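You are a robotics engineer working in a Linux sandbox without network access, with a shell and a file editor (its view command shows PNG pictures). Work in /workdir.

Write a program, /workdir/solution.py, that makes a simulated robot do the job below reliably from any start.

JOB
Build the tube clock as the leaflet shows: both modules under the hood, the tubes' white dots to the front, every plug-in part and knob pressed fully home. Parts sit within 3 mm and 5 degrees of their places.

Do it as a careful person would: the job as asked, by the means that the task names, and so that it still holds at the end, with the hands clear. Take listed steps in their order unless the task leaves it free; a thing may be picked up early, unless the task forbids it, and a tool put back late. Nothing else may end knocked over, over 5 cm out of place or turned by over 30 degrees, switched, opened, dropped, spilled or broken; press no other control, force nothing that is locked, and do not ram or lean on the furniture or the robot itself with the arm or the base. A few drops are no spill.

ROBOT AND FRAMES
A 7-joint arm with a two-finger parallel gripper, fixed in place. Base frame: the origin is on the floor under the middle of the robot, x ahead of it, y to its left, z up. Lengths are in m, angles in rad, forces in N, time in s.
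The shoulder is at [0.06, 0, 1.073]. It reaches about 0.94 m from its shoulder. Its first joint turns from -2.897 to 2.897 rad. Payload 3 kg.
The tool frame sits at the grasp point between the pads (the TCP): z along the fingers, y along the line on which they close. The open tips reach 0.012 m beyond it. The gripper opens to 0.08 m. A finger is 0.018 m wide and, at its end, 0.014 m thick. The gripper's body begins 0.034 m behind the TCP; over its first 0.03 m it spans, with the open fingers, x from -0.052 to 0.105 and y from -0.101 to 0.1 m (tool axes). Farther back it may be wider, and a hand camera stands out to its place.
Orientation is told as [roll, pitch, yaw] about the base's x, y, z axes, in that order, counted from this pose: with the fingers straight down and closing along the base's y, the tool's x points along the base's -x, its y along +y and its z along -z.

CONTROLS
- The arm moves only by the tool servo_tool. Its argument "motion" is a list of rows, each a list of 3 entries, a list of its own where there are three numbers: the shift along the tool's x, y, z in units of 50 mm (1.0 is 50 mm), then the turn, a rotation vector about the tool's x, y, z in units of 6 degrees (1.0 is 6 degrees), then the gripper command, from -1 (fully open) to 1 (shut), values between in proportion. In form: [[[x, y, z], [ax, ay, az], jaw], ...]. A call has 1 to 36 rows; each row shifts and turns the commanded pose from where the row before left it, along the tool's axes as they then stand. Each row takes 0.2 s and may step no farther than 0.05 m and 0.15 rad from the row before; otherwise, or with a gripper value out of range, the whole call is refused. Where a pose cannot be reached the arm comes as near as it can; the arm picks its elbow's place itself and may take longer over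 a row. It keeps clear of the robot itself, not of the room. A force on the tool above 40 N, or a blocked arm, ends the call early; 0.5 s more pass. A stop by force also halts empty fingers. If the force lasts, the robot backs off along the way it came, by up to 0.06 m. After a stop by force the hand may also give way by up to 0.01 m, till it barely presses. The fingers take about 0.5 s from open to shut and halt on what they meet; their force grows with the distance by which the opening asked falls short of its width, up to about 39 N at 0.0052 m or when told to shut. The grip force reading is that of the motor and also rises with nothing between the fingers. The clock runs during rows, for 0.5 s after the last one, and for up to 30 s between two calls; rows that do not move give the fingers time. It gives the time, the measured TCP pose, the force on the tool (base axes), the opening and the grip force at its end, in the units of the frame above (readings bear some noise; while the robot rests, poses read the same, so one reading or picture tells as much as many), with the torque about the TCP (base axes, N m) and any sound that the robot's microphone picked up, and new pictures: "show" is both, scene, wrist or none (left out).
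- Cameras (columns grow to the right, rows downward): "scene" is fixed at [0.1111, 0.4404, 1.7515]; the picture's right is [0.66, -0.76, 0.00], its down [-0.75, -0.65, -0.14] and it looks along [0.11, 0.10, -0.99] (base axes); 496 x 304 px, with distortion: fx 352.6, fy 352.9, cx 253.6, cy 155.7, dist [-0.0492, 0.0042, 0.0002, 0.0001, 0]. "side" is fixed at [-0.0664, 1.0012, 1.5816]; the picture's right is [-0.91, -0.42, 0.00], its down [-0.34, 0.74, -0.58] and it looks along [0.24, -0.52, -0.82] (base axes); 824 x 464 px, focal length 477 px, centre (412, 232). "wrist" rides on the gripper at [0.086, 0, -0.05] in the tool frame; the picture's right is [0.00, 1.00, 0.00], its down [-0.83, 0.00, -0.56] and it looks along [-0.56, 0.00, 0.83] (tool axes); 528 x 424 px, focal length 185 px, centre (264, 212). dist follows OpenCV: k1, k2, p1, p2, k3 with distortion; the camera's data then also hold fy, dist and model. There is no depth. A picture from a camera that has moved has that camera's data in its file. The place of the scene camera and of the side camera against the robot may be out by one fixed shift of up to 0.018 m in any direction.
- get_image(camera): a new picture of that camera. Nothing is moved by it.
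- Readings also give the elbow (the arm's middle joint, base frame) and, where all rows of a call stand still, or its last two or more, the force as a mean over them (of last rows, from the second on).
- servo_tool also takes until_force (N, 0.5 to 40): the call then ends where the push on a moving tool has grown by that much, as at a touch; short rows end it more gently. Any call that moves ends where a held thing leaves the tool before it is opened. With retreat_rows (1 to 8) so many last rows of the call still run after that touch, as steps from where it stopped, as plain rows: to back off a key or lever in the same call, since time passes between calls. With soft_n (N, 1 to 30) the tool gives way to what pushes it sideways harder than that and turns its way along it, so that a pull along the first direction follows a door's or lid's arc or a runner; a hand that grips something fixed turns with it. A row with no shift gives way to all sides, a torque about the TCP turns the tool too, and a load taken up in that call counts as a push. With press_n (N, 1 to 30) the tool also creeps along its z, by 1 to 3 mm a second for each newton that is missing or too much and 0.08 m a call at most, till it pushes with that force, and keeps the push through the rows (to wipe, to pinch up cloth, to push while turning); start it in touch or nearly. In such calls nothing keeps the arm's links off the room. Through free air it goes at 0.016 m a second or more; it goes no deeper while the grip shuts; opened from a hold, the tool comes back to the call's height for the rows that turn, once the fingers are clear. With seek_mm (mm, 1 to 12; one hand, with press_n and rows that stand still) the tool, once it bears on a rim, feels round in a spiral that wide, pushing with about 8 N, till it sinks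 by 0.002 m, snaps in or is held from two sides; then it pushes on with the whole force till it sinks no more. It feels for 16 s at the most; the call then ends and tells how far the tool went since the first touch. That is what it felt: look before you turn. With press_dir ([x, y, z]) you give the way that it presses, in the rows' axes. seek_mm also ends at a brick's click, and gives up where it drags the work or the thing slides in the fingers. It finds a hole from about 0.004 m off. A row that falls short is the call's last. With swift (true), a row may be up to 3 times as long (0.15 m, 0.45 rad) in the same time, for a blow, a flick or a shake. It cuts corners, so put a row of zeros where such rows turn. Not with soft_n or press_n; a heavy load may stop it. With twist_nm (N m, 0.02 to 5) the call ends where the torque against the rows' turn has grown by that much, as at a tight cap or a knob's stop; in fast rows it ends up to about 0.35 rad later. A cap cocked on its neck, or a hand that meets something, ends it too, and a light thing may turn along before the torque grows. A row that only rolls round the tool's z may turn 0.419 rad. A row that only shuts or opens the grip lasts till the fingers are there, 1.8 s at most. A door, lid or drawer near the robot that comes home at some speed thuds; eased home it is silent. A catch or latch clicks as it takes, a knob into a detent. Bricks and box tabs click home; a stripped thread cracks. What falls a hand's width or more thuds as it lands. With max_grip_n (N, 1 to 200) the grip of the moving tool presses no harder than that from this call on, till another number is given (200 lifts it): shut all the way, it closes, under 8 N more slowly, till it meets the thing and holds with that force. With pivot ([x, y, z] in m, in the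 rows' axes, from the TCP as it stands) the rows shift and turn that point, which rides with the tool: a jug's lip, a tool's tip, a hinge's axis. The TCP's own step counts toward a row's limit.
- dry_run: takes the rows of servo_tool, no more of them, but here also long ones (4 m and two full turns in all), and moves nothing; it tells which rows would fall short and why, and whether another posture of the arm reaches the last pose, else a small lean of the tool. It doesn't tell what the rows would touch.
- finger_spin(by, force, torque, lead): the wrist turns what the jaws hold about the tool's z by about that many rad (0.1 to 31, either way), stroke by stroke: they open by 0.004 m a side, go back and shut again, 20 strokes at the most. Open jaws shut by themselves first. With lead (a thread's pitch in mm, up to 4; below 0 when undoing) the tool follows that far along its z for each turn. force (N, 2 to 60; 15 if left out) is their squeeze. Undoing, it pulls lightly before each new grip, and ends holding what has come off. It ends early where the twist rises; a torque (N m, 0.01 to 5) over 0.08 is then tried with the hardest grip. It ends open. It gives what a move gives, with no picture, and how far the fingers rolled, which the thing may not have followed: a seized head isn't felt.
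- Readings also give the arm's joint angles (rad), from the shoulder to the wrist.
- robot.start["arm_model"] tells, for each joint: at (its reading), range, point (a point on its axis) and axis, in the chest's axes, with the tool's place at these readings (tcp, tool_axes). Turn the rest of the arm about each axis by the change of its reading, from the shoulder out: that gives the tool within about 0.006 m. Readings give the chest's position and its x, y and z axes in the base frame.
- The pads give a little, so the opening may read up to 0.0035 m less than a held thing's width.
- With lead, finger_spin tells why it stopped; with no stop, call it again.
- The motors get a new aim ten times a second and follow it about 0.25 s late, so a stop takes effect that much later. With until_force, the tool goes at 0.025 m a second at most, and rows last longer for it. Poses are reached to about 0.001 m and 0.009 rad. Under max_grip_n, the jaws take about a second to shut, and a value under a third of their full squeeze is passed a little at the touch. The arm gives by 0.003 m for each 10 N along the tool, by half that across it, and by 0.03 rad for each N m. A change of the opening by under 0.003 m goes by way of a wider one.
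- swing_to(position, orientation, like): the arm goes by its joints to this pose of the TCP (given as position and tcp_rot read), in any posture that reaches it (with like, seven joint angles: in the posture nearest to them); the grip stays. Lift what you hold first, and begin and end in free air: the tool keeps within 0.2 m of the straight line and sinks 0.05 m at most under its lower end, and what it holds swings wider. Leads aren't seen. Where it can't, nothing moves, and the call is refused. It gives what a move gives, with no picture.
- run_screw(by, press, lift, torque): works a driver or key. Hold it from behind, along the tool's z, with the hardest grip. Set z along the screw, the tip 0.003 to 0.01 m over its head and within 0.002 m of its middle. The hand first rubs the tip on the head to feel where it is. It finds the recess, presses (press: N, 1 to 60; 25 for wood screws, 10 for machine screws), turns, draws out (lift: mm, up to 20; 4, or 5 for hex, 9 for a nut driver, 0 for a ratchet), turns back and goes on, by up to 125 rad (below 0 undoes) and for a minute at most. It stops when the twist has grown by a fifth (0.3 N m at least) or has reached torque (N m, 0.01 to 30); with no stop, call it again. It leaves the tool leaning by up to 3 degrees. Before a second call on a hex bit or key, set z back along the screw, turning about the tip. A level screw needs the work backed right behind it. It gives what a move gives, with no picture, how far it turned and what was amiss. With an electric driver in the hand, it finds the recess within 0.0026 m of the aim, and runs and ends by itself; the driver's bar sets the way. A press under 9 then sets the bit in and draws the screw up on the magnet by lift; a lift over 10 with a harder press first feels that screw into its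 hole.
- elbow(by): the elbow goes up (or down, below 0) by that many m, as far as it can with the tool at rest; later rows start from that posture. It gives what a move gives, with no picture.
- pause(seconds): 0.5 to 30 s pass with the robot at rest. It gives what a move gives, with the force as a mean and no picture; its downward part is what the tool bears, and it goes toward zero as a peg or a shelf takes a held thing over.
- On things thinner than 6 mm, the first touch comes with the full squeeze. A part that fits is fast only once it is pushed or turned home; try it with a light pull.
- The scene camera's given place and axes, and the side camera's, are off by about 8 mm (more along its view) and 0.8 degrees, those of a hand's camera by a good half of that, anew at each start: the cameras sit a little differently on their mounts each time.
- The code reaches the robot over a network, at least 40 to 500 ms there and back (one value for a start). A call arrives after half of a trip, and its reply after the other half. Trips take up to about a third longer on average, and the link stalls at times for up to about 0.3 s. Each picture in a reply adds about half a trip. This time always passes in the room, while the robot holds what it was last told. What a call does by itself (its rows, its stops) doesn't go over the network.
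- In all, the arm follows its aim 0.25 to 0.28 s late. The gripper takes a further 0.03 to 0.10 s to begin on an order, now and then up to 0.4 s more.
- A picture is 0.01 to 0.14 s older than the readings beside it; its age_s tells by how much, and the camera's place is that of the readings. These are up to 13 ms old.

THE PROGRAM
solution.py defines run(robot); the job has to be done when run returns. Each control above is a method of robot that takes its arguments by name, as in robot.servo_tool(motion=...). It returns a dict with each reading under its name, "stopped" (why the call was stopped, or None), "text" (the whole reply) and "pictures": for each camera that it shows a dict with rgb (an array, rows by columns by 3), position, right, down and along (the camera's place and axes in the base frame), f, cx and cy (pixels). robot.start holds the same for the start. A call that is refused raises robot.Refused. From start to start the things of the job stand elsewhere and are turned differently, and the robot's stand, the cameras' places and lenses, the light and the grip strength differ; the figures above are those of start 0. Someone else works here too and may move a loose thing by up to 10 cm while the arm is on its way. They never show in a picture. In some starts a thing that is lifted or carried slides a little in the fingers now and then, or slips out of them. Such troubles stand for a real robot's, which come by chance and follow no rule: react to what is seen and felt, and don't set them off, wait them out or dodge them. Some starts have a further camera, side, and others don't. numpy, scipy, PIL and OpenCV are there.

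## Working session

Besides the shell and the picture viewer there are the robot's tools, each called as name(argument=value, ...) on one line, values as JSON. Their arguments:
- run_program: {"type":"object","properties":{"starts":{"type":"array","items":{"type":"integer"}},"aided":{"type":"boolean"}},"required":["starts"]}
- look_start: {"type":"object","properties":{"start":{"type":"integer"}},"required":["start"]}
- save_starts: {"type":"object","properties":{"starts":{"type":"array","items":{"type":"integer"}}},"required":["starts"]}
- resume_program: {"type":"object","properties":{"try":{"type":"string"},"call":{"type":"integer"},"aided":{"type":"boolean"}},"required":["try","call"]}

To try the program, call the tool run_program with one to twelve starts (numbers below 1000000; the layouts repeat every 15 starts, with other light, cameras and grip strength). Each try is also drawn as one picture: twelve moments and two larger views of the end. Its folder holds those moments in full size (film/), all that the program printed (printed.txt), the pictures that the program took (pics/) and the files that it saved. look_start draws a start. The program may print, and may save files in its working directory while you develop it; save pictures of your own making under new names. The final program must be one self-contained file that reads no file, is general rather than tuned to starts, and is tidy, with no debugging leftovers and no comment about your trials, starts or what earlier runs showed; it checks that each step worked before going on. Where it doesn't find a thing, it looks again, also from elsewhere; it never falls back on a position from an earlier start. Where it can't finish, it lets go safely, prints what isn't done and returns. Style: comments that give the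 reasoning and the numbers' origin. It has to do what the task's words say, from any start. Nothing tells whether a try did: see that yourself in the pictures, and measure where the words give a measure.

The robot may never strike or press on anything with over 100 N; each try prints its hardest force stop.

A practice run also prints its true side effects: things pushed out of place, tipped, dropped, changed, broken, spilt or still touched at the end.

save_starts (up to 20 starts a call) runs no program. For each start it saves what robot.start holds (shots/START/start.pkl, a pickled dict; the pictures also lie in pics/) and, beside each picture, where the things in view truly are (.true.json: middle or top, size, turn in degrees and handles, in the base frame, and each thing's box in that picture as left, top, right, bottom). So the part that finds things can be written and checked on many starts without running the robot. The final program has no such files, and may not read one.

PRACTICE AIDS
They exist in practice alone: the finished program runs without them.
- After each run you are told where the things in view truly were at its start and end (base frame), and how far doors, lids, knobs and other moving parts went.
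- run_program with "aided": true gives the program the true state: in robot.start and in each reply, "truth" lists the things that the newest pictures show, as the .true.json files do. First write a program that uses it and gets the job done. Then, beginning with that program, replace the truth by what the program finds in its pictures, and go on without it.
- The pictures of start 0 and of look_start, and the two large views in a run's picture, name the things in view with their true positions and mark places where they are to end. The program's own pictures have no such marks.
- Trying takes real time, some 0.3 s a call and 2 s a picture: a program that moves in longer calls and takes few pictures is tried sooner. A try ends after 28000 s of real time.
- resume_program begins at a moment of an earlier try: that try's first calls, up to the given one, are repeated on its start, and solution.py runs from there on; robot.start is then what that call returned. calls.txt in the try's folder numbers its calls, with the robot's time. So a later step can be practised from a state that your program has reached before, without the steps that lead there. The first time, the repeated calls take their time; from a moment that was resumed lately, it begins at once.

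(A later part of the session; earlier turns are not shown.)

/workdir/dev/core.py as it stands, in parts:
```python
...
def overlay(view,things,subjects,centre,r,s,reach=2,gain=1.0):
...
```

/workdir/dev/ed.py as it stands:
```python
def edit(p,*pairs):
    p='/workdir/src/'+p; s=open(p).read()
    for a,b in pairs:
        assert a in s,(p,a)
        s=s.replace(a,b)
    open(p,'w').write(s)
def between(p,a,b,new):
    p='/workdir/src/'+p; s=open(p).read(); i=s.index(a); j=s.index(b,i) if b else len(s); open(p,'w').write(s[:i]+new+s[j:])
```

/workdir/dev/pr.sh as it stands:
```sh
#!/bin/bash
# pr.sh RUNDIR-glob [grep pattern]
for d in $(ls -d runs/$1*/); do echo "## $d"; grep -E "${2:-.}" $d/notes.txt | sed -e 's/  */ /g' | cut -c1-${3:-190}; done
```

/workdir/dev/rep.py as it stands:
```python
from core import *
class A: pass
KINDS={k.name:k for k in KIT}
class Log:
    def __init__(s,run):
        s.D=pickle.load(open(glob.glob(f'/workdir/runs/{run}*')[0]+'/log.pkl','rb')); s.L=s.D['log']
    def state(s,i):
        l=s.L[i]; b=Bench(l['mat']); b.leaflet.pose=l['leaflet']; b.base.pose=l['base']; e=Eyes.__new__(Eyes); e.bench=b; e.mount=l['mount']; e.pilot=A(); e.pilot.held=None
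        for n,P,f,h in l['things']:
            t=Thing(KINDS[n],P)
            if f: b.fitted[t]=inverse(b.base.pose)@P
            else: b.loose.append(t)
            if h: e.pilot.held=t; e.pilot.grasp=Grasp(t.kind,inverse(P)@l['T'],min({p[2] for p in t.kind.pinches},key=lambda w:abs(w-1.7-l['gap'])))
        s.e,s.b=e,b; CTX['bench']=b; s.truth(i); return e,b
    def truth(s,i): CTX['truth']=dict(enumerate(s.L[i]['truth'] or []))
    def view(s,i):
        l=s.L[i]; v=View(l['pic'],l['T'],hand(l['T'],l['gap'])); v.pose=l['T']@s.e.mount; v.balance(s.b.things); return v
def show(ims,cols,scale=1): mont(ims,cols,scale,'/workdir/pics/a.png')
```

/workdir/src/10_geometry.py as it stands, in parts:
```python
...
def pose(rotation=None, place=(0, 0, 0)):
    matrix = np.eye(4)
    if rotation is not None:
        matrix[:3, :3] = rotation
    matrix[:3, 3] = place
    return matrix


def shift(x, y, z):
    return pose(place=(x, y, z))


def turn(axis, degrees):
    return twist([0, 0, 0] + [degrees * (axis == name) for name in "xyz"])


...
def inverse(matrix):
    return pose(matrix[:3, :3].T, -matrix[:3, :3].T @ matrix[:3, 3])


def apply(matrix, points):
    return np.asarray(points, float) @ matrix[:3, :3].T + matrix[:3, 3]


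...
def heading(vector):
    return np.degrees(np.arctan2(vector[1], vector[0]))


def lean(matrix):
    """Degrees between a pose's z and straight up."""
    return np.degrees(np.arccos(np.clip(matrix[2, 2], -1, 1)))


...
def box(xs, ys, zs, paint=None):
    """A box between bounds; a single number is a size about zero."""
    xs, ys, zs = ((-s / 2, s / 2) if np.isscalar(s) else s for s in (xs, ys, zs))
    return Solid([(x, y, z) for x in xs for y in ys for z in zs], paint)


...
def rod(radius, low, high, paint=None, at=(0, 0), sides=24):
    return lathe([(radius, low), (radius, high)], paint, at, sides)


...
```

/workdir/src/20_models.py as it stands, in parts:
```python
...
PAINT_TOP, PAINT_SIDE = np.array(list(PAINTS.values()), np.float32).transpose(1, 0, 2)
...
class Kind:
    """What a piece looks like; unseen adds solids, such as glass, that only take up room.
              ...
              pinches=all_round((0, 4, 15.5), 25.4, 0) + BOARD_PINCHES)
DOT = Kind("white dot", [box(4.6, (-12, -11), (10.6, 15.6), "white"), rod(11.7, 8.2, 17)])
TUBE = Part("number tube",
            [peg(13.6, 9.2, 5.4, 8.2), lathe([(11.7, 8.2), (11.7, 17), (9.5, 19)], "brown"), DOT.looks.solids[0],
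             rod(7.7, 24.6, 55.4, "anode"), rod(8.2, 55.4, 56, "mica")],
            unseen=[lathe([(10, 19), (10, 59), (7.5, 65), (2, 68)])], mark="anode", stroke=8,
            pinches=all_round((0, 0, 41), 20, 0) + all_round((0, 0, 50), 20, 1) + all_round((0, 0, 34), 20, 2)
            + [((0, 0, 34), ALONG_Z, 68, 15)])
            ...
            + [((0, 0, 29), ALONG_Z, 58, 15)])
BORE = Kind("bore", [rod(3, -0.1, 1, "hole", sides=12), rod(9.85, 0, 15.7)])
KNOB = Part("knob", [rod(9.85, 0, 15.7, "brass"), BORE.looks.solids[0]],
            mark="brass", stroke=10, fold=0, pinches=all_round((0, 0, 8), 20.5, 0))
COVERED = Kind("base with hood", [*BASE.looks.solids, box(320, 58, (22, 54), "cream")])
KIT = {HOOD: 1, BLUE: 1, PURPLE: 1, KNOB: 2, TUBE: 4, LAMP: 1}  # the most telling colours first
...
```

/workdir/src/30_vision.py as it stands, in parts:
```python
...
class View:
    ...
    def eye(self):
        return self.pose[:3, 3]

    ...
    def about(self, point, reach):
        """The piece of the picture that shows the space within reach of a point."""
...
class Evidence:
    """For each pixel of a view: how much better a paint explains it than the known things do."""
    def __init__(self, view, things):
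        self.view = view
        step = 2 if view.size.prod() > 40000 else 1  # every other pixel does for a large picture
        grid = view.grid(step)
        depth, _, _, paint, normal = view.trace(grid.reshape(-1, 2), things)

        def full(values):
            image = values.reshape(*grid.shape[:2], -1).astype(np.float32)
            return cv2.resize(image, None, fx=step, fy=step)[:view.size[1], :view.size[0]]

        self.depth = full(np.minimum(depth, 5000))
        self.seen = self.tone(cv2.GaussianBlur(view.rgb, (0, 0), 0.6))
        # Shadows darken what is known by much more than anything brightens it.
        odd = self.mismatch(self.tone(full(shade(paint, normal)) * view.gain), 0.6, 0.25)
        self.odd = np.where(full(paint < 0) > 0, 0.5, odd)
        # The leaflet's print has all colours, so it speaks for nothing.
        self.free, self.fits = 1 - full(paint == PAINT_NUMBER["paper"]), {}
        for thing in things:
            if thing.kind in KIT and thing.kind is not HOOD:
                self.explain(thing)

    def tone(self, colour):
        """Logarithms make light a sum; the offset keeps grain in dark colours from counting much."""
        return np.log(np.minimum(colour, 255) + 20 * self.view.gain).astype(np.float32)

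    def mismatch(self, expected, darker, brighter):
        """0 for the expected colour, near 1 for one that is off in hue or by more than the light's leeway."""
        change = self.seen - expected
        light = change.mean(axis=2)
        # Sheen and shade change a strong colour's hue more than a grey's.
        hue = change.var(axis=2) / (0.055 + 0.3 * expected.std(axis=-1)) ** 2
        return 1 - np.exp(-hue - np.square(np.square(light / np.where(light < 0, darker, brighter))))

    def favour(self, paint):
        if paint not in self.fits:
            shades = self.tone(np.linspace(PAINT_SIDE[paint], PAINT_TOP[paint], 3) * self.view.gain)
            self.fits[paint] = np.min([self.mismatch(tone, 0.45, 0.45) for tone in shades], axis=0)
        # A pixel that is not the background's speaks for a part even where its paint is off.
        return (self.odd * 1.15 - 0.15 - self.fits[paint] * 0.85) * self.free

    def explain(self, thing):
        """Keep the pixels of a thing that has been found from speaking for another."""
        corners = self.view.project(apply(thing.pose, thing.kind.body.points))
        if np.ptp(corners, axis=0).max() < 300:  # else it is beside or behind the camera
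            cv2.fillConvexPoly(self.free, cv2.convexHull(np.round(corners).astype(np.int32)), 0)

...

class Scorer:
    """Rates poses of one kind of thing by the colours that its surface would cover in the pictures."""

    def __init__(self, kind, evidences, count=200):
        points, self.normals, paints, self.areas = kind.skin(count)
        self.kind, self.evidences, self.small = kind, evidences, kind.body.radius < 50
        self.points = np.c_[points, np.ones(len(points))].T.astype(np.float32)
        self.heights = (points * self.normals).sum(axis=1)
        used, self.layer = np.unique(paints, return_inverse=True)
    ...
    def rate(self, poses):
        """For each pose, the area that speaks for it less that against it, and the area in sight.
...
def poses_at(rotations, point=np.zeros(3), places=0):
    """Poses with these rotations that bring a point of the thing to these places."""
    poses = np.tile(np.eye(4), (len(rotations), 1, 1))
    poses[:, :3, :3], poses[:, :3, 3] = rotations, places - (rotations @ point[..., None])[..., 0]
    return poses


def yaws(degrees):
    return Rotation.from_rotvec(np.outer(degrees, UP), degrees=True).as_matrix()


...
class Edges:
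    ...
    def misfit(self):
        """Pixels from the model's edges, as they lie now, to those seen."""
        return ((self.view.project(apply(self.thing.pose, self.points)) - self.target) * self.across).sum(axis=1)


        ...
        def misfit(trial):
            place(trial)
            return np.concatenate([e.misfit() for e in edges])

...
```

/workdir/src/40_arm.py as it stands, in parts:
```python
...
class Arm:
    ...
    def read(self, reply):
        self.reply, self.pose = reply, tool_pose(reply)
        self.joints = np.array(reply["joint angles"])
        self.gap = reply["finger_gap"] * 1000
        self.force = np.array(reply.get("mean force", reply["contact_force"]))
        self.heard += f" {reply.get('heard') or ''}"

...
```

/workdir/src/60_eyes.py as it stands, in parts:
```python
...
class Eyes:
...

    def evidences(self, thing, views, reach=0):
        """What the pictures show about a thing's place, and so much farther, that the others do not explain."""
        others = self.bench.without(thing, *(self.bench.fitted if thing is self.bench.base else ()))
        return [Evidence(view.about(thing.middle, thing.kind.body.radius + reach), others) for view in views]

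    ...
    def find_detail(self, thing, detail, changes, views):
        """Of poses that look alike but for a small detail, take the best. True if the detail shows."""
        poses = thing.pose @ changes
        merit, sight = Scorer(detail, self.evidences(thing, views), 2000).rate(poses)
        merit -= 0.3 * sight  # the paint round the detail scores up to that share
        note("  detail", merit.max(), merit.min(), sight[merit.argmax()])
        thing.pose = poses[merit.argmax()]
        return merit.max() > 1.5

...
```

```bash
cd /workdir && dev/pr.sh 018_start8 "SETBACK|STOP|HEARD|put right|plug.*cost|gripped|in hand|set down|sits|END|play" 200 | head -90
```

```text
## runs/018_start8/
292/113/37 put right <blue (227.7 -62.9 2) t28.6 y-104.8 err(-0.36 0.29 0.13) t30 y-104> [cost 15.3 tcp(0 6.4 28.5) tilt 15 (y-105 t14 o42 r2) -> (225 -85 2.5) t0 (y0 t15 o42 r10)] True
314/121/38 gripped 24.00 26 (0.4 0.5 0.1) (0.24 -0.09 -0.04 0.14 0.09 0.15)
321/125/39 in hand 0.79 (0 0.3 0.1 0 0.6 -0.1)
336/133/40 in hand 0.78 (-0.02 0.02 0.02 -0.06 -0.35 -0.11)
342/136/41 sits 0.66 0.60 <blue (224.3 -84.9 2.6) t0.2 y-0.2 err(-0.6 0.1 -1) t1 y0>
342/136/41 plug <blue (224.3 -84.9 2.6) t0.2 y-0.2 err(-0.6 0.1 -1) t1 y0> [cost 3.1 tcp(0 5.3 24) tilt 0 (y90 t0 o40 r9) -> (-112 60 26) t0 (y90 t0 o40 r9)]
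367/144/42 gripped 23.10 24.20 (-0.13 -0.02 0.05) (0.6 0 0.1 0 0 0)
374/148/43 in hand 0.76 (0 0.1 -0.6 0.2 -2.9 -0.2)
394/159/44 sits 0.99 1.08 <blue (-113 59.8 26.2) t1.1 y0.1 err(-0.7 -0.2 -0.5) t2 y0>
394/159/44 put right <purple (-245.7 -60 2.1) t30.7 y-38.0 err(-0.12 0.17 -0.09) t30 y-38> [cost 12.3 tcp(0 8 18.5) tilt 30 (y-38 t1 o42 r3) -> (-225 -85 2.5) t0 (y0 t30 o42 r10)] True
416/167/45 gripped 25.20 26 (-0.09 0.04 -0.04) (-0.6 -0.7 -0.2 -0.4 0 -0.1)
423/171/46 in hand 0.67 (0 0.3 -0.3 0 -1.5 0)
438/179/47 in hand 0.72 (0 0.01 0.08 -0.03 -0.02 0)
443/182/48 sits 0.63 0.26 <purple (-224.9 -85 2.4) t0.3 y0.5 err(-0.12 0.13 -0.44) t0 y0>
443/182/48 plug <purple (-224.9 -85 2.4) t0.3 y0.5 err(-0.12 0.13 -0.44) t0 y0> [cost 4.3 tcp(0 4 23.5) tilt 0 (y105 t0 o41 r8) -> (112 59.7 26) t0 (y105 t0 o41 r9)]
461/190/49 gripped 28.10 25.40 (0.5 1 1.4) (-0.8 -0.6 0.2 0 -0.1 0.1)
463/191/49 SETBACK the fingers missed the purple module
531/216/59 plug <purple (-225 -85.6 2.5) t0.0 y0.1 err(-0.2 -0.5 -0.3) t0 y0> [cost 4.3 tcp(0 4 23.5) tilt 0 (y105 t0 o41 r9) -> (111.8 60 26) t0 (y105 t0 o41 r9)]
549/223/60 gripped 23.40 25.40 (0.18 0.31 -0.1) (-0.23 0.04 0.05 -0.11 -0.11 0.35)
558/227/61 in hand 0.69 (0 0.2 0 0 -2 0.1)
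579/238/62 sits 0.89 0.60 <purple (112 59.5 26.3) t0.1 y0.5 err(-0.5 -0.38 -0.45) t1 y0>
579/238/62 plug <hood (0 -70.1 0.4) t0.1 y0.1 err(0 -0.6 -0.4) t0 y0> [cost 1.1 tcp(0 0 24) tilt 0 (y90 t0 o74 r20) -> (-0.4 60.1 22) t0 (y90 t0 o74 r12)]
594/246/63 gripped 57.80 58 (-0.1 -0.2 0.6) (0.32 0.29 0.07 -0.11 -0.02 -0.03)
600/250/64 in hand 0.80 (0.1 0.5 -0.6 0.5 -0.3 0)
612/257/65 in hand 0.88 (0 -0.1 0.2 0.8 -0.4 0.2)
620/261/66 sits 1.00 1.47 <hood (0.5 59.9 22.5) t0.2 y-0.0 err(-0.18 -0.05 -0.3) t0 y0>
620/261/66 plug <colon (-193.8 2.9 0.7) t0.0 y87.9 err(-0.13 0.35 -0.09) t0 y186> [cost 1.8 tcp(0 0 33) tilt 0 (y-17 t0 o29 r9) -> (-0.5 60.6 46) t0 (y75 t0 o29 r12)]
639/269/67 gripped 11.20 13 (-0.11 -0.01 0.19) (0.24 0.08 0.31 0 0 0.02)
648/273/68 in hand 0.74 (0 0.32 0.13 -0.26 -0.1 -0.01)
659/281/69 in hand 0.90 (0 -0.01 -0.14 0.05 -0.15 0)
669/289/70 in hand 0.73 (0 -0.01 0.07 0.05 0.45 0)
680/297/71 in hand 0.74 (0 0 0 0 -1.7 0)
688/303/72 in hand 0.77 (0 0 -0.2 0 -0.6 0)
700/311/73 in hand 0.67 (0 0 0 0 -0.7 0)
712/319/74 in hand 0.82 (0.01 -0.06 0.02 0.16 0.3 0)
724/327/75 in hand 0.72 (0 0 -0.1 -0.2 -0.6 0)
738/335/76 in hand 0.80 (0 0.02 -0.01 0.1 0.13 0)
759/344/76 STOP stopped in row 19: the torque grew by the amount asked; the commanded pose is now the measured one
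768/345/76 STOP stopped in row 32: the torque grew by the amount asked; the commanded pose is now the measured one
768/345/76 play 28.07
780/351/77 sits 0.96 1.11 <colon (0.1 59.4 46.2) t0.6 y-179.9 err(-0.7 -0.8 -0.6) t0 y-3>
780/351/77 plug <number (-230.2 69.9 2.5) t0.0 y-0.8 err(-0.41 0.03 -0.25) t0 y0> [cost 1.6 tcp(0 0 41) tilt 0 (y74 t0 o36 r9) -> (-71.5 59.7 46) t0 (y75 t0 o36 r14)]
799/359/78 gripped 17.90 20 (-0.15 0.25 0.12) (-0.4 0.1 -0.7 0.4 -0.1 -0.3)
805/363/79 in hand 0.82 (0 0.2 0.4 0 -0.8 0)
824/374/80 sits 0.83 0.88 <number (-72.1 59.8 46.2) t0.6 y0.0 err(-1 -0.4 -1.6) t0 y0>
824/374/80 plug <number (299.7 69.9 2.4) t0.0 y-0.2 err(-0.1 -0.7 -0.4) t0 y0> [cost 2.2 tcp(0 0 41) tilt 0 (y90 t0 o36 r7) -> (72.2 59.8 46) t0 (y90 t0 o36 r15)]
839/382/81 gripped 18.40 20 (-0.13 0.02 0.03) (0.7 0.2 0.1 -0.5 0.3 -0.1)
847/386/82 in hand 0.72 (0 0.11 0.02 -0.15 -0.16 -0.02)
865/397/83 sits 0.76 0.96 <number (72 60.1 46.2) t0.6 y-0.0 err(-0.4 -0.9 -0.6) t0 y0>
865/397/83 plug <number (229.8 70 2.4) t0.0 y0.1 err(-0.07 0.05 -0.43) t0 y0> [cost 3.2 tcp(0 0 43) tilt 0 (y75 t0 o36 r20) -> (-33.5 59.9 46) t0 (y75 t0 o36 r6)]
879/404/84 gripped 18.30 20 (0.09 0.1 0.05) (-0.47 0.16 0.17 -0.11 0.29 -0.03)
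888/410/85 in hand 0.82 (0 0.33 0.07 0.16 0.13 -0.01)
909/421/86 sits 0.80 0.72 <number (-34.5 60 46.1) t0.2 y-0.1 err(-0.6 -0.6 -0.7) t0 y-1>
909/421/86 put right <number (-299.8 94.6 13.6) t94.9 y-11.5 err(0.4 -0.7 -1) t94 y-9> [cost 28.2 tcp(-8.2 -8.2 37.9) tilt 105 (y-5 t15 o36 r17) -> (-120.1 -144 11.8) t90 (y0 t15 o36 r20)] False
944/429/87 gripped 17.40 20 (-0.33 -0.11 -0.35) (-0.26 0.4 0.26 0.01 0.38 0.16)
953/434/88 in hand 0.86 (0 0.4 -1.6 0 -1.5 -0.1)
960/437/88 set down (0.8 -0.6 -1.6 0 0.1 0.1) (0.2 -0.1 -0.5)
977/445/91 put right <number (-119.3 -143.4 12.5) t92.9 y-3.0 err(-0.4 -0.3 -0.9) t93 y-3> [cost 20.4 tcp(-4.9 -4.9 45) tilt 60 (y-0 t33 o36 r20) -> (0.1 -39 11.8) t90 (y-180 t30 o36 r20)] False
1019/455/92 gripped 17.60 20 (0.08 0.03 -0.17) (-0.3 0.9 0.3 0.1 -0.3 0.1)
1032/462/93 in hand 0.79 (0.1 0.3 -0.5 0.1 -1.3 0.5)
1041/467/93 set down (-1.2 0.5 0.1 0.1 0.2 0.1) (0.4 0.5 0.2)
1060/476/96 put right <number (-2 -39.4 13.3) t93.3 y177.3 err(-0.2 0.37 -0.38) t93 y178> [cost 12.7 tcp(-6 -6 58.5) tilt 45 (y-179 t48 o36 r20) -> (-120.1 -110.1 0) t0 (y105 t45 o36 r20)] False
1084/483/97 SETBACK the hand met something: stopped in row 11: the force on the 
1160/513/107 put right <number (-1.9 -39.6 13.1) t92.9 y177.4 err(-0.17 0.19 -0.36) t93 y178> [cost 12.7 tcp(-6 -6 58.5) tilt 45 (y-179 t48 o36 r20) -> (-120.1 -110.1 0) t0 (y105 t45 o36 r20)] False
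1193/524/108 gripped 17.90 20 (0.01 -0.11 0.38) (0.38 0.1 0.07 -0.05 0.19 0.02)
1209/533/109 in hand 0.79 (0 0 0.2 0 -1.9 0)
1218/538/109 set down (-0.7 -0.7 -0.4 0.1 0 0.3) (0.7 -0.8 1.1)
1253/555/115 plug <number (-118.4 -108.7 0.5) t0.0 y149.4 err(0.4 0.5 -0.3) t0 y148> [cost 3.2 tcp(0 0 43) tilt 0 (y-136 t0 o36 r20) -> (34.1 60.1 46) t0 (y75 t0 o36 r6)]
1269/563/116 gripped 18.10 20 (0.02 -0.31 0.08) (0.11 -0.41 -0.02 0.11 0.17 -0.08)
1278/567/117 in hand 0.78 (0 0.5 0.2 -0.2 -0.1 0)
1296/575/118 sits 0.75 0.81 <number (33.4 60 46) t0.2 y-0.0 err(-0.5 -0.6 -0.8) t0 y-1>
1296/575/118 plug <knob (-306 -13 0.6) t0.0 y-145.0 err(-0.6 0 -0.4) t0 y9> [cost 5.2 tcp(0 0 14) tilt 0 (y155 t0 o36 r20) -> (-143.7 60.1 56) t0 (y45 t0 o36 r4)]
1312/583/119 gripped 20.20 20.50 (0.11 -0.14 0.1) (-0.9 -0.4 -0.3 0 0 -0.1)
1321/587/120 in hand 0.79 (0 0.2 -0.7 0.1 1.2 0)
1339/598/121 sits 0.83 0.61 <knob (-144.3 59.7 56.2) t0.2 y105.2 err(-0.1 0.5 -0.8) t0 y-100>
1339/598/121 plug <knob (269.9 -19.9 0.7) t0.0 y74.9 err(-0.28 0.03 -0.25) t0 y0> [cost 5.6 tcp(0 0 14) tilt 0 (y15 t0 o36 r20) -> (144.1 59.7 56) t0 (y60 t0 o36 r2)]
1357/608/122 gripped 19.70 20.50 (0.03 0.09 -0.07) (0.3 0.5 -0.3 0.1 0 0)
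1363/612/123 in hand 0.90 (0 0.3 -0.3 0 1 0)
1382/623/124 sits 0.65 0.38 <knob (143.6 60.2 56.3) t0.6 y120.4 err(-0.1 0.3 -0.7) t0 y44>
1382/623/124 END cpu 229.86
```

View /workdir/runs/018_start8/film.png

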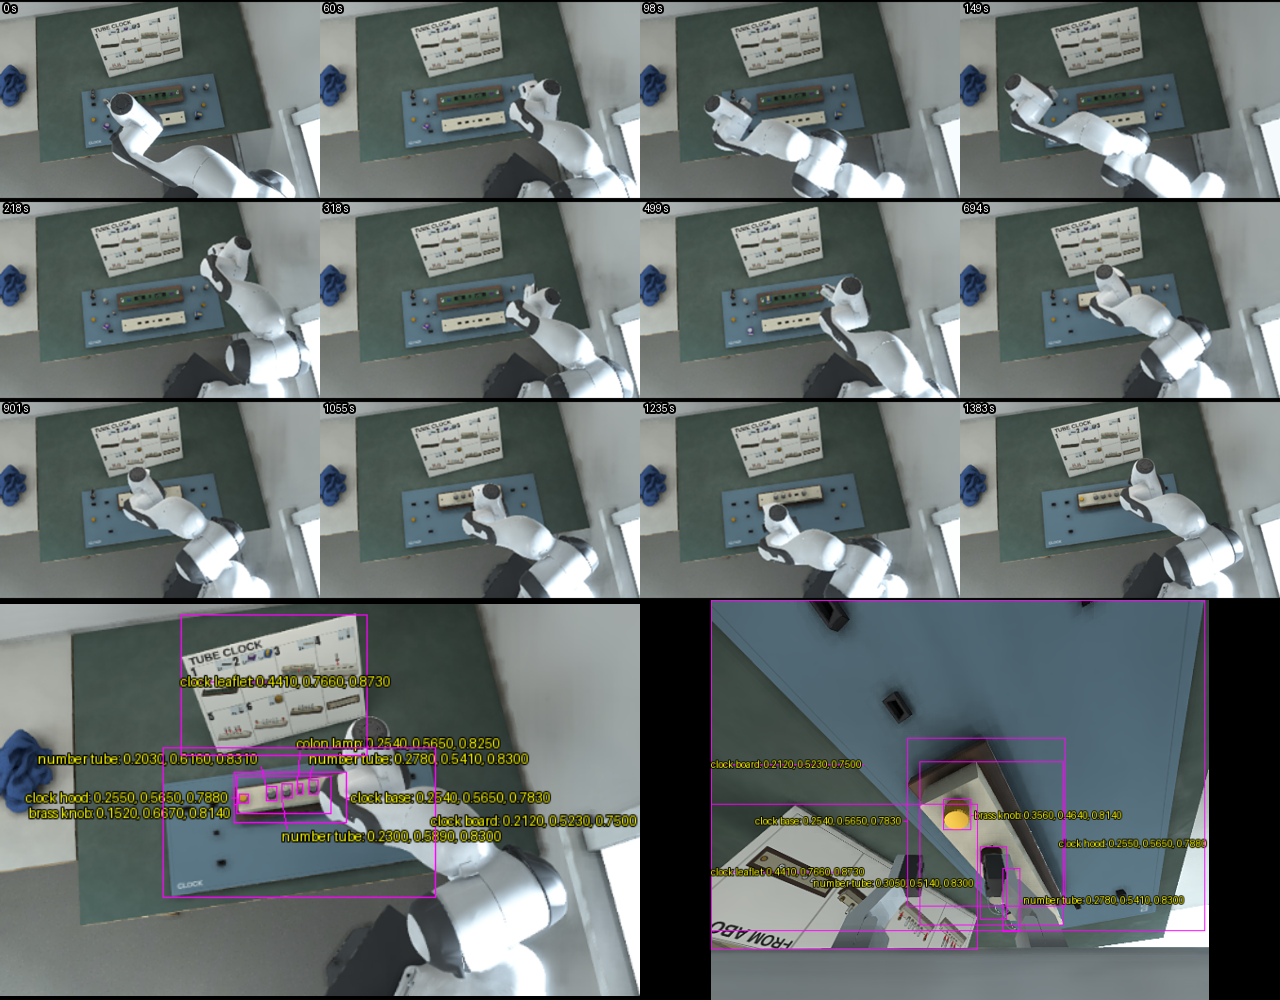

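```bash
cd /workdir && sed -n '480,486p' runs/018_start8/calls.txt | cut -c1-400; grep -n -B4 -A3 "met something" runs/018_start8/notes.txt | cut -c1-250; dev/pr.sh 018_start4 "SETBACK|STOP|HEARD|put right|in hand.*[ (-][2-9]\.[0-9] .* .* .*|set down|END|play" 200 | head -40;  dev/pr.sh 018_start0 "SETBACK|STOP|HEARD|put right|set down|END|play" 200 | head -40
```

```text
480 1075.4 s swing_to
481 1076.9 s swing_to
482 1077.9 s servo_tool
483 1084.5 s servo_tool
484 1085.9 s servo_tool
485 1089.1 s servo_tool
486 1090.7 s servo_tool
237-1060/476/96   fine <number (-2 -39.4 13.3) t93.3 y177.3 err(-0.2 0.37 -0.38) t93 y178> False
238-1060/476/96 plug <number (-2 -39.4 13.3) t93.3 y177.3 err(-0.2 0.37 -0.38) t93 y178> None
239-1060/476/96 put right <number (-2 -39.4 13.3) t93.3 y177.3 err(-0.2 0.37 -0.38) t93 y178> [cost 12.7 tcp(-6 -6 58.5) tilt 45 (y-179 t48 o36 r20) -> (-120.1 -110.1 0) t0 (y105 t45 o36 r20)] False
240-1078/482/97 confirm number tube 0.72 (-0.15 0.19 -0.18 -0.23 -0.2 -0.02)
241:1084/483/97 SETBACK the hand met something: stopped in row 11: the force on the 
242-1125/503/104 base 0.33 0.73
243-1125/503/104 seed number tube (0 -60 19) 0.59
244-1160/513/107 quality 0.39
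## runs/018_start4/
245/101/36 put right <blue (212.9 -72.7 2.1) t29.2 y92.3 err(0.5 0 0.9) t30 y92> [cost 8.3 tcp(0 2.4 20.8) tilt 15 (y92 t14 o42 r3) -> (225 -85 2.5) t0 (y0 t15 o42 r10)] True
382/163/46 put right <number (215.7 61.5 6) t57.8 y-110.6 err(-0.13 0.4 -0.05) t59 y200> [cost 13.8 tcp(-4.3 7.5 55) tilt 60 (y-94 t3 o36 r8) -> (320 -72.9 0) t0 (y30 t60 o36 r17)] False
434/182/48 set down (0.2 -0.7 1.2 0 -0.4 0) (-1.1 0 1)
613/293/65 STOP stopped in row 15: the torque grew by the amount asked; the commanded pose is now the measured one
621/294/65 STOP stopped in row 30: the torque grew by the amount asked; the commanded pose is now the measured one
621/294/65 play 26.41
754/374/75 put right <number (290.1 123.9 13) t92.9 y75.4 err(1.1 1.7 0.3) t93 y76> [cost 15.5 tcp(-4.8 -8.4 52.6) tilt 75 (y-102 t25 o28 r20) -> (-119.9 -109.9 0) t0 (y90 t75 o36 r8)] False
801/393/77 set down (0.3 -0.6 0.1 -0.1 -0.2 0) (0 -0.6 0.6)
841/412/83 put right <number (-122 -109.1 0.4) t0.0 y-134.9 err(-0.7 -0.2 0.3) t0 y-65> [cost 1.6 tcp(0 0 41) tilt 0 (y120 t0 o36 r20) -> (0 -73.1 0) t0 (y75 t0 o36 r17)] False
878/428/85 set down (0.3 0.7 0.2 -0.2 -0.1 0) (-0.2 -1.2 2.4)
910/448/91 put right <number (1 -73.8 0.3) t0.0 y-113.1 err(-0.1 0.5 0.2) t0 y-110> [cost 1.6 tcp(0 0 41) tilt 0 (y142 t0 o36 r18) -> (-120 -110.1 0) t0 (y75 t0 o36 r20)] False
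944/463/93 set down (-0.1 0.8 0 0.1 -0.1 0) (-0.2 -0.8 1)
1094/540/107 END cpu 174.07
## runs/018_start0/
478/207/50 STOP stopped in row 29: the torque grew by the amount asked; the commanded pose is now the measured one
487/208/50 STOP stopped in row 33: the torque grew by the amount asked; the commanded pose is now the measured one
487/208/50 play 28.48
638/284/60 put right <number (303.2 43.2 13) t92.9 y4.3 err(-0.4 0.7 -0.3) t93 y199> [cost 42.4 tcp(-5.7 5.7 34) tilt 90 (y-88 t9 o76 r2) -> (-154 -109.9 11.8) t90 (y0 t15 o80 r20)] False
682/301/62 set down (-0.1 0.9 -0.5 0 -0.1 -0.1) (-1.3 0.4 1.1)
698/309/65 put right <number (-154.3 -104.6 13) t93.0 y89.1 err(-0.21 -0.21 -0.33) t93 y74> [cost 15.4 tcp(-2 7.5 52.1) tilt 75 (y88 t18 o36 r19) -> (-0.1 -109.9 0) t0 (y75 t75 o36 r7)] False
743/329/67 set down (1.1 -0.1 -0.7 -0.1 0 -0.4) (1.1 -0.8 0.6)
774/346/73 put right <number (-1.4 -110 0.5) t0.0 y148.4 err(-0.01 -0.32 0.02) t0 y151> [cost 1.6 tcp(0 0 41) tilt 0 (y43 t0 o36 r20) -> (-120 -110.1 0) t0 (y75 t0 o36 r20)] False
814/363/75 set down (0.32 -0.06 -0.07 -0.05 0.04 0.21) (0.7 0.5 1.4)
918/414/84 STOP stopped in row 8: it sank and bears again, or is held from t wo sides; the commanded pose is now the measured one
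970/442/88 END cpu 165.54
```

```bash
cd /workdir && awk -F/ '$1>=801 && $1<=985' runs/018_start4/notes.txt | cut -c1-200; echo; awk -F/ '$1>=743 && $1<=925' runs/018_start0/notes.txt | cut -c1-200
```

```text
801/393/77 set down (0.3 -0.6 0.1 -0.1 -0.2 0) (0 -0.6 0.6)
821/404/80 quality 0.49
821/404/80 found 0.81 <number (-122 -109 0.4) t0.2 y-48.8 err(-0.7 -0.4 0.3) t0 y-65>
821/404/80   detail -1.63 -5.13 10.83
826/406/81   detail -1.65 -7.11 10.94
830/408/82   detail -2.80 -9.31 12.57
841/412/83   detail -3.34 -10.78 22.29
841/412/83   fine <number (-122 -109.1 0.4) t0.0 y-134.9 err(-0.7 -0.2 0.3) t0 y-65> False
841/412/83 plug <number (-122 -109.1 0.4) t0.0 y-134.9 err(-0.7 -0.2 0.3) t0 y-65> None
841/412/83 put right <number (-122 -109.1 0.4) t0.0 y-134.9 err(-0.7 -0.2 0.3) t0 y-65> [cost 1.6 tcp(0 0 41) tilt 0 (y120 t0 o36 r20) -> (0 -73.1 0) t0 (y75 t0 o36 r17)] False
856/415/84 confirm number tube 0.96 (0.06 0.31 0 0 0 0.06)
864/420/84 gripped 18.60 20 (-0.06 -0.16 0.38) (-0.6 -0.2 -0.4 0 0 0.2)
870/424/85 carried <number (0.9 -73.5 94.3) t0.2 y-179.5 err(0.5 -0.5 -0.2) t1 y-110> 18.60
870/424/85 in hand 0.82 (0 0.4 0.7 -0.3 -0.8 0)
870/424/85       ->  <number (0.2 -74 93.6) t0.9 y-179.5 err(0.4 0 0.5) t1 y-110> 1.60
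878/428/85 set down (0.3 0.7 0.2 -0.2 -0.1 0) (-0.2 -1.2 2.4)
898/440/88 quality 0.51
898/440/88 found 0.80 <number (1 -73.9 0.3) t0.2 y-31.5 err(-0.08 0.38 0.19) t0 y-110>
898/440/88   detail 0.25 -6.42 11.24
906/444/89   detail 0.11 -9.34 22.09
908/446/90   detail 0.65 -12.61 32.97
910/448/91   detail 0.29 -16.16 43.85
910/448/91   fine <number (1 -73.8 0.3) t0.0 y-113.1 err(-0.1 0.5 0.2) t0 y-110> False
910/448/91 plug <number (1 -73.8 0.3) t0.0 y-113.1 err(-0.1 0.5 0.2) t0 y-110> None
910/448/91 put right <number (1 -73.8 0.3) t0.0 y-113.1 err(-0.1 0.5 0.2) t0 y-110> [cost 1.6 tcp(0 0 41) tilt 0 (y142 t0 o36 r18) -> (-120 -110.1 0) t0 (y75 t0 o36 r20)] False
921/451/92 confirm number tube 0.95 (0.42 0.15 0 0 0 -0.05)
929/454/92 gripped 18.10 20 (-0.13 0.08 0.32) (0.13 0.17 0.19 -0.12 -0.29 -0.18)
936/458/93 carried <number (-120 -110.3 95.3) t0.5 y179.7 err(0.7 0.2 -0.2) t1 y183> 18.10
936/458/93 in hand 0.78 (0 0 0.4 0.2 -1.3 0)
936/458/93       ->  <number (-120.9 -110 94.9) t1.1 y179.7 err(0.5 0.2 0.2) t1 y183> 1.59
944/463/93 set down (-0.1 0.8 0 0.1 -0.1 0) (-0.2 -0.8 1)
961/471/96 quality 0.47
961/471/96 found 0.75 <number (-119.3 -110.6 0.4) t0.2 y-29.1 err(-0.26 0.2 0.23) t0 y183>
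961/471/96   detail -0.10 -6.35 10.48
966/473/97   detail 0.67 -6.50 21.50
968/475/98   detail 1.74 -10.47 32.43
968/475/98   fine <number (-119 -110.7 0.3) t0.0 y-177.8 err(0.25 0.42 0.16) t0 y183> True
968/475/98 plug <number (-119 -110.7 0.3) t0.0 y-177.8 err(0.25 0.42 0.16) t0 y183> [cost 3.2 tcp(0 0 43) tilt 0 (y-118 t0 o36 r20) -> (33.6 59.7 46) t0 (y60 t0 o36 r6)]
974/478/99 confirm number tube 0.88 (0.04 -0.25 0 0 0 -0.17)
983/483/99 gripped 18.20 20 (0.07 -0.05 0.01) (0.11 -0.47 0.06 0.11 0.11 0.05)

743/329/67 set down (1.1 -0.1 -0.7 -0.1 0 -0.4) (1.1 -0.8 0.6)
764/340/70 quality 0.54
764/340/70 found 0.86 <number (-1.4 -109.9 0.5) t0.2 y20.2 err(0 -0.5 0) t0 y151>
764/340/70   detail -1.24 -5.59 10.26
770/342/71   detail -0.30 -7.58 25.01
772/344/72   detail 0.13 -10.00 39.83
774/346/73   detail 0.12 -13.16 54.64
774/346/73   fine <number (-1.4 -110 0.5) t0.0 y148.4 err(-0.01 -0.32 0.02) t0 y151> False
774/346/73 plug <number (-1.4 -110 0.5) t0.0 y148.4 err(-0.01 -0.32 0.02) t0 y151> None
774/346/73 put right <number (-1.4 -110 0.5) t0.0 y148.4 err(-0.01 -0.32 0.02) t0 y151> [cost 1.6 tcp(0 0 41) tilt 0 (y43 t0 o36 r20) -> (-120 -110.1 0) t0 (y75 t0 o36 r20)] False
790/349/74 confirm number tube 0.88 (0.05 -0.13 0 0 0 -0.05)
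790/349/74   watch -0.01 2.60 <number (-34.3 59.8 46) t0.0 y0.0 err(-0.5 -0.4 -1.5) t0 y0>
799/354/74 gripped 18.30 20 (-0.08 -0.11 0) (0.1 0.5 0.4 -0.1 0 0)
805/358/75 carried <number (-120.4 -109.6 95.7) t0.3 y179.8 err(-0.27 0.16 -0.22) t1 y181> 18.30
805/358/75 in hand 0.69 (0 -0.1 0.6 0 -1.1 0)
805/358/75       ->  <number (-121.2 -109.3 95.1) t1.2 y179.8 err(-0.41 0.08 0.37) t1 y181> 1.60
814/363/75 set down (0.32 -0.06 -0.07 -0.05 0.04 0.21) (0.7 0.5 1.4)
832/371/78 quality 0.54
832/371/78 found 0.86 <number (-118.8 -110.3 0.3) t0.2 y150.1 err(0.5 0 -0.2) t0 y181>
832/371/78   detail 0.12 -5.51 10.29
837/373/79   detail 1.58 -6.34 25.06
837/373/79   fine <number (-118.8 -110.3 0.2) t0.0 y-177.8 err(0.6 0.1 -0.2) t0 y181> True
837/373/79 plug <number (-118.8 -110.3 0.2) t0.0 y-177.8 err(0.6 0.1 -0.2) t0 y181> [cost 3.2 tcp(0 0 43) tilt 0 (y-118 t0 o36 r20) -> (33.7 59.9 46) t0 (y60 t0 o36 r6)]
844/376/80 confirm number tube 0.90 (-0.02 -0.29 0 0 0 0.05)
854/381/80 gripped 18.30 20 (0.13 -0.05 0.03) (0.26 0.33 -0.01 -0.29 0.23 -0.33)
863/385/81 carried <number (33.1 60.5 126.4) t0.2 y-0.0 err(0.39 -0.3 0.01) t0 y-1> 18.30
863/385/81 in hand 0.73 (0 0.4 0.3 0.3 -1.1 -0.1)
863/385/81       ->  <number (32.3 60.7 126.1) t1.3 y0.0 err(0.22 0.02 0.31) t0 y-1> 1.66
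863/385/81 confirm base 0.74 (0.13 0.18 0 0 0 0.05)
873/390/81   touch 0 0.67 6.24
876/391/81    pressed 0.88 4.34 (-1.4 -1.5 8.7) (-0.08 0.01 0) []
878/392/81    home 18 0.86 0.34 (-1.2 -1.9 15.2) (0.01 0.05 -0.02) ['snap']
885/396/82 sits 0.73 0.41 <number (33.3 60.2 46) t0.2 y0.1 err(-0.6 0 -0.4) t0 y-1>
885/396/82 plug <knob (-316 -9.9 0.6) t0.0 y-12.3 err(-0.05 -0.02 -0.03) t0 y18> [cost 5.2 tcp(0 0 14) tilt 0 (y108 t0 o36 r20) -> (-144.2 59.8 56) t0 (y45 t0 o36 r4)]
892/399/83 confirm knob 1.00 (0.43 -0.18 0 0 0 0.04)
901/404/83 gripped 19.60 20.50 (0.04 0.11 -0.03) (0.15 -0.04 -0.33 -0.12 0.29 0.25)
908/408/84 carried <knob (-144.7 60 105.9) t0.2 y-74.6 err(-0.26 -0.5 -0.28) t0 y-45> 19.60
908/408/84 in hand 0.81 (0 0.2 0 0 0.7 0)
908/408/84       ->  <knob (-144.7 59.8 106) t0.5 y-74.6 err(-0.25 -0.34 -0.3) t0 y-45> 1.30
908/408/84 confirm base 0.66 (0 0.6 0 0 0 0.2)
913/412/84   touch 0 1.44 10.65
916/413/84    pressed 1.56 10.66 (-0.4 -1 8.8) (-0.01 -0.01 -0.02) []
918/414/84     STOP stopped in row 8: it sank and bears again, or is held from t wo sides; the commanded pose is now the measured one
918/414/84    pressed 0.26 0.66 (0.1 -0.8 6.4) (-0.02 -0.05 -0.02) ['snap']
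921/415/84    home 18 0.27 0.56 (-0.8 -2.1 15.4) (-0.06 0 0.01) ['snap']
```

```bash
cd /workdir/dev && export OMP_NUM_THREADS=1 && cat > t10.py <<'E'
from rep import *
ims=[]
for run,idx,st in (('018_start4',range(77,83),83),('018_start4',range(85,91),91),('018_start0',range(67,73),73)):
    L=Log(run); e,b=L.state(st); t=[t for t in b.loose if t.kind is TUBE][0]
    for i in idx:
        v=L.view(i); ims.append(overlay(v,b.things,[],apply(t.pose,(0,0,22)),(32,36),3))
        loc=apply(inverse(b.mat.pose),v.eye)-apply(inverse(b.mat.pose),t.pose[:3,3])
        print(run,i,'az %.0f el %.0f d %.0f'%(heading(loc),np.degrees(np.arcsin((loc[2]-13)/np.linalg.norm(loc-[0,0,13]))),np.linalg.norm(loc)),v.gain)
show(ims,6)
E
python3 t10.py
```

```text
018_start4 77 az -89 el 45 d 181 [0.98 1.05 1.07]
018_start4 78 az 9 el 45 d 182 [0.99 1.07 1.09]
018_start4 79 az 139 el 46 d 180 [0.99 1.06 1.08]
018_start4 80 az 31 el 39 d 188 [1.   1.07 1.09]
018_start4 81 az 163 el 39 d 188 [0.92 1.   1.02]
018_start4 82 az -93 el 39 d 188 [1.07 1.14 1.16]
018_start4 85 az -91 el 46 d 181 [1.06 1.14 1.16]
018_start4 86 az 10 el 46 d 181 [1.04 1.11 1.13]
018_start4 87 az 140 el 45 d 181 [0.93 1.01 1.02]
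018_start4 88 az 155 el 54 d 170 [0.93 1.   1.02]
018_start4 89 az 156 el 54 d 171 [0.95 1.03 1.05]
018_start4 90 az 157 el 54 d 171 [0.91 0.98 1.  ]
018_start0 67 az -89 el 46 d 183 [0.6  0.67 0.7 ]
018_start0 68 az 10 el 46 d 183 [0.61 0.68 0.72]
018_start0 69 az 140 el 46 d 181 [0.69 0.77 0.8 ]
018_start0 70 az 61 el 40 d 166 [0.56 0.63 0.66]
018_start0 71 az 59 el 39 d 166 [0.61 0.69 0.72]
018_start0 72 az 59 el 39 d 166 [0.63 0.7  0.74]
```

View /workdir/pics/a.png

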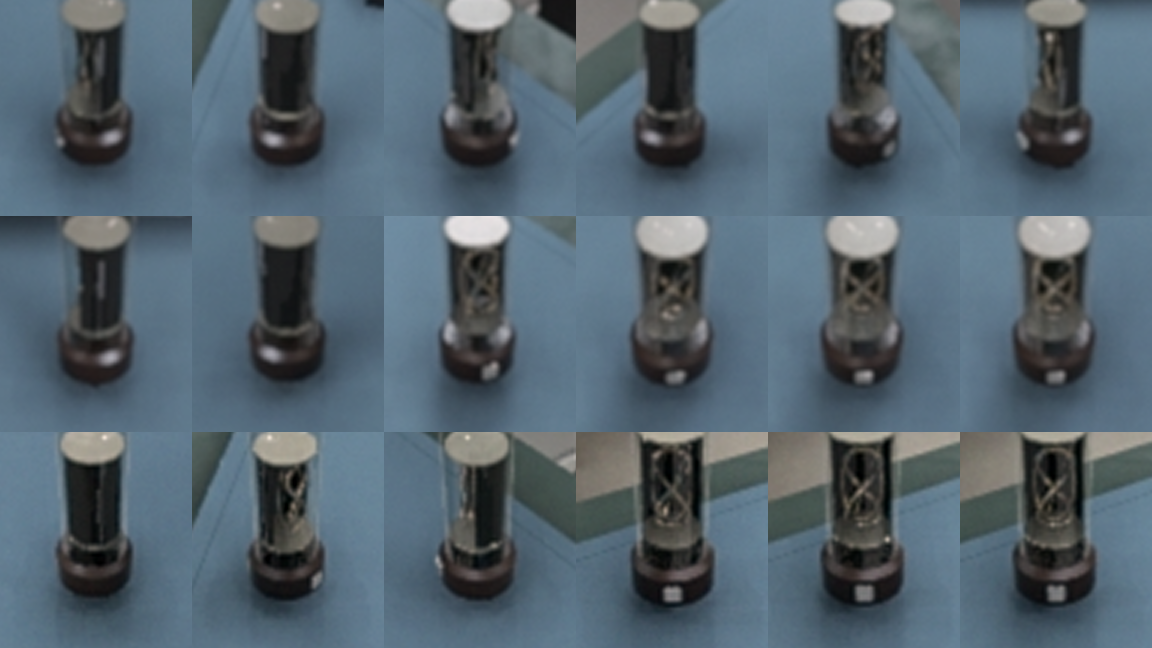

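```bash
cd /workdir/dev && export OMP_NUM_THREADS=1 && cat > e.py <<'E'
from ed import *
between('30_vision.py','''    def favour(self, paint):
        if paint not in self.fits:''','''    def explain''','''    def misfit(self, paint):
        if paint not in self.misfits:
            shades = self.tone(np.linspace(PAINT_SIDE[paint], PAINT_TOP[paint], 3) * self.view.gain)
            self.misfits[paint] = np.min([self.mismatch(tone, 0.45, 0.45) for tone in shades], axis=0)
        return self.misfits[paint]

    def favour(self, paint):
        # A pixel that is not the background's speaks for a part even where its paint is off.
        return (self.odd * 1.15 - 0.15 - self.misfit(paint) * 0.85) * self.free

''')
edit('30_vision.py',("self.free, self.fits =","self.free, self.misfits ="),
('''class Scorer:''','''class Likeness(Evidence):
    """Evidence for a mark on a known thing: only the mark's own paint counts."""

    def favour(self, paint):
        return 1 - 2 * self.misfit(paint)


class Scorer:'''))
edit('20_models.py',
('''DOT = Kind("white dot", [box(4.6, (-12, -11), (10.6, 15.6), "white"), rod(11.7, 8.2, 17)])
''',''),
('''DOT.looks.solids[0],
             rod(7.7, 24.6, 55.4, "anode"), rod(8.2, 55.4, 56, "mica")],''','''
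             box(4.6, (-12, -11), (10.6, 15.6), "white"), rod(7.7, 24.6, 55.4, "anode"), rod(8.2, 55.4, 56, "mica")],'''),
('''"brown"), 
''','''"brown"),
'''),
('''BORE = Kind("bore", [rod(3, -0.1, 1, "hole", sides=12), rod(9.85, 0, 15.7)])
''',''),
("BORE.looks.solids[0]],",'rod(3, -0.1, 1, "hole", sides=12)],'),
('''COVERED =''','''# The cores of a tube's dot and of a knob's bore, which blur does not reach, on the bodies that can hide them.
DOT = Kind("white dot", [box(2.6, (-12, -11.6), (11.8, 14.4), "white"), rod(11.7, 8.2, 17)])
BORE = Kind("bore", [rod(1.8, -0.1, 0.1, "hole", sides=12), rod(9.85, 0, 15.7)])
COVERED ='''))
edit('60_eyes.py',
('''    def evidences(self, thing, views, reach=0):''','''    def evidences(self, thing, views, reach=0, sort=Evidence):'''),
('''return [Evidence(view.about(thing.middle, thing.kind''','''return [sort(view.about(thing.middle, thing.kind'''),
('''        merit, sight = Scorer(detail, self.evidences(thing, views), 2000).rate(poses)
        merit -= 0.3 * sight  # the paint round the detail scores up to that share
''','''        merit, sight = Scorer(detail, self.evidences(thing, views, sort=Likeness), 8000).rate(poses)
'''),
("return merit.max() > 1.5","return merit.max() > 0.5"))
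E
python3 e.py; cat > t11.py <<'E'
from rep import *
import re
for run in ('018_start0','018_start4','018_start8','017_start0','017_start4','017_start8'):
    L=Log(run); lines=open(glob.glob(f'/workdir/runs/{run}*')[0]+'/notes.txt').read().split('\n') if glob.glob(f'/workdir/runs/{run}*/notes.txt') else []
    first=None
    for l in lines:
        m=re.match(r'\d+/\d+/(\d+) +(found|fine) .*<(number|knob) \(([^)]*)\) t(\S+) y(\S+) .* y(\S+)>',l)
        if not m: continue
        i=int(m[1])
        if m[2]=='found': first=i-3; continue
        if i>=len(L.L): continue
        e,b=L.state(i); p=np.array(m[4].split(),float); t=min(b.loose+list(b.fitted),key=lambda t:np.linalg.norm(apply(inverse(b.mat.pose),t.pose[:3,3])-p))
        if t.kind is TUBE and lean(t.pose)>5: continue
        views=[L.view(k) for k in range(first,i)]; out=[]
        for n in sorted({3,min(4,len(views)),len(views)}):
            det,ch=(DOT,poses_at(yaws(np.arange(0,360,2)))) if t.kind is TUBE else (BORE,np.array([np.eye(4), shift(0, 0, 16) @ turn("x", 180)]))
            poses=t.pose@ch; merit,sight=Scorer(det,e.evidences(t,views[:n],sort=Likeness),8000).rate(poses); k=merit.argmax()
            if t.kind is TUBE:
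                y=heading((inverse(b.mat.pose)@poses[k])[:3,0]); far=np.abs((np.arange(0,360,2)-2*k+180)%360-180)>25
                out.append('n%d dy %.0f m %.1f/%.1f 2nd %.1f'%(n,(y-float(m[7])+180)%360-180,merit[k],sight[k],merit[far].max()))
            else: out.append(str((merit,sight)))
        print(run,i,m[3],' | '.join(out))
E
python3 t11.py
```

```text
018_start0 16 knob (array([  0.  , -15.66]), array([ 0.  , 15.66]))
018_start0 19 knob (array([  0.  , -17.37]), array([ 0.  , 17.37]))
018_start0 23 number n3 dy 3 m 3.3/3.8 2nd -2.8 | n4 dy -1 m 8.0/8.6 2nd -3.2
018_start0 27 number n3 dy 1 m 5.6/7.3 2nd 0.0 | n4 dy 1 m 10.1/12.1 2nd 0.0
018_start0 31 number n3 dy -0 m 2.6/3.8 2nd -2.4 | n4 dy -0 m 7.2/8.6 2nd -2.4
018_start0 73 number n3 dy -3 m 1.6/3.7 2nd -3.2 | n4 dy -3 m 4.7/8.5 2nd -3.2 | n6 dy -1 m 9.8/18.1 2nd -3.2
018_start0 79 number n3 dy 1 m 2.3/3.9 2nd -3.3 | n4 dy 1 m 5.8/8.7 2nd -3.3
018_start4 16 knob (array([  0.  , -12.74]), array([ 0.  , 12.74]))
018_start4 19 knob (array([  0.  , -15.04]), array([ 0.  , 15.04]))
018_start4 26 number n3 dy 3 m 3.5/3.7 2nd -2.2 | n4 dy 3 m 7.1/7.5 2nd -2.2
018_start4 33 number n3 dy -0 m 3.3/3.7 2nd -2.3 | n4 dy -0 m 6.9/7.5 2nd -2.3
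018_start4 53 number n3 dy -1 m 2.4/4.0 2nd -3.3 | n4 dy -1 m 5.9/7.8 2nd -3.3 | n5 dy -1 m 9.3/11.5 2nd -3.3
018_start4 83 number n3 dy 2 m 0.3/4.1 2nd -3.3 | n4 dy 2 m 0.3/4.1 2nd -3.3 | n6 dy 2 m -0.1/9.4 2nd -7.1
018_start4 91 number n3 dy 1 m 2.0/3.7 2nd -3.3 | n4 dy 1 m 4.2/7.4 2nd -3.4 | n6 dy 1 m 8.7/14.8 2nd -3.4
018_start4 98 number n3 dy 1 m 1.5/3.6 2nd -3.4 | n4 dy -3 m 3.2/7.7 2nd -3.4 | n5 dy -3 m 5.5/11.4 2nd -3.4
018_start8 16 knob (array([  0. , -12.8]), array([ 0. , 12.8]))
018_start8 19 knob (array([  0.  , -12.58]), array([ 0.  , 12.58]))
018_start8 26 number n3 dy 0 m 3.7/4.1 2nd -3.2 | n4 dy -2 m 6.8/7.8 2nd -3.4
018_start8 30 number n3 dy -2 m 3.3/3.8 2nd -2.4 | n4 dy -0 m 6.6/7.6 2nd -2.8
018_start8 37 number n3 dy -3 m 3.3/4.0 2nd -3.3 | n4 dy -3 m 6.9/7.8 2nd -3.3
018_start8 115 number n3 dy 1 m 1.3/3.7 2nd -3.2 | n4 dy 1 m 3.6/7.5 2nd -3.3 | n6 dy -1 m 7.9/14.9 2nd -3.3
017_start0 16 knob (array([  0. , -17.9]), array([ 0. , 17.9]))
017_start0 19 knob (array([  0.  , -18.72]), array([ 0.  , 18.72]))
017_start0 23 number n3 dy 2 m 3.1/3.3 2nd -2.7 | n4 dy 0 m 6.6/6.9 2nd -3.0
017_start0 27 number n3 dy 0 m 3.3/3.7 2nd -3.1 | n4 dy 0 m 6.6/7.3 2nd -3.4
017_start0 31 number n3 dy -1 m 3.6/4.1 2nd -1.6 | n4 dy -1 m 7.0/7.7 2nd -1.8
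017_start0 71 number n3 dy 1 m 2.0/2.8 2nd -2.1
017_start0 76 number n3 dy 2 m 2.3/2.9 2nd -2.3
017_start0 81 number n3 dy -2 m 1.7/2.9 2nd -2.2
017_start0 86 number n3 dy 3 m 2.2/2.7 2nd -2.3
017_start0 91 number n3 dy 2 m 2.1/2.8 2nd -2.2
017_start0 96 number n3 dy 1 m 2.2/2.7 2nd -2.2
017_start0 101 number n3 dy -0 m 2.2/2.7 2nd -2.3
017_start0 106 number n3 dy 6 m 2.0/2.7 2nd -2.3
017_start4 16 knob (array([  0.  , -18.76]), array([ 0.  , 18.76]))
017_start4 19 knob (array([  0.  , -18.71]), array([ 0.  , 18.71]))
017_start4 26 number n3 dy -2 m 2.8/2.9 2nd -1.6 | n4 dy -2 m 6.2/6.5 2nd -1.7
017_start4 30 number n3 dy -4 m 2.8/2.9 2nd -2.6 | n4 dy 2 m 6.4/6.6 2nd -2.7
017_start4 84 number n3 dy 1 m 2.3/2.9 2nd -2.3
017_start8 16 knob (array([  0.  , -14.81]), array([ 0.  , 14.81]))
017_start8 19 knob (array([  0.  , -14.64]), array([ 0.  , 14.64]))
017_start8 26 number n3 dy -2 m 2.6/2.8 2nd -0.8 | n4 dy -0 m 6.1/6.4 2nd -1.2
017_start8 30 number n3 dy -3 m 2.6/2.9 2nd -1.4 | n4 dy -3 m 5.9/6.6 2nd -1.8
017_start8 40 number n3 dy -0 m 2.8/3.0 2nd -1.1 | n4 dy 2 m 6.1/6.7 2nd -1.6
```

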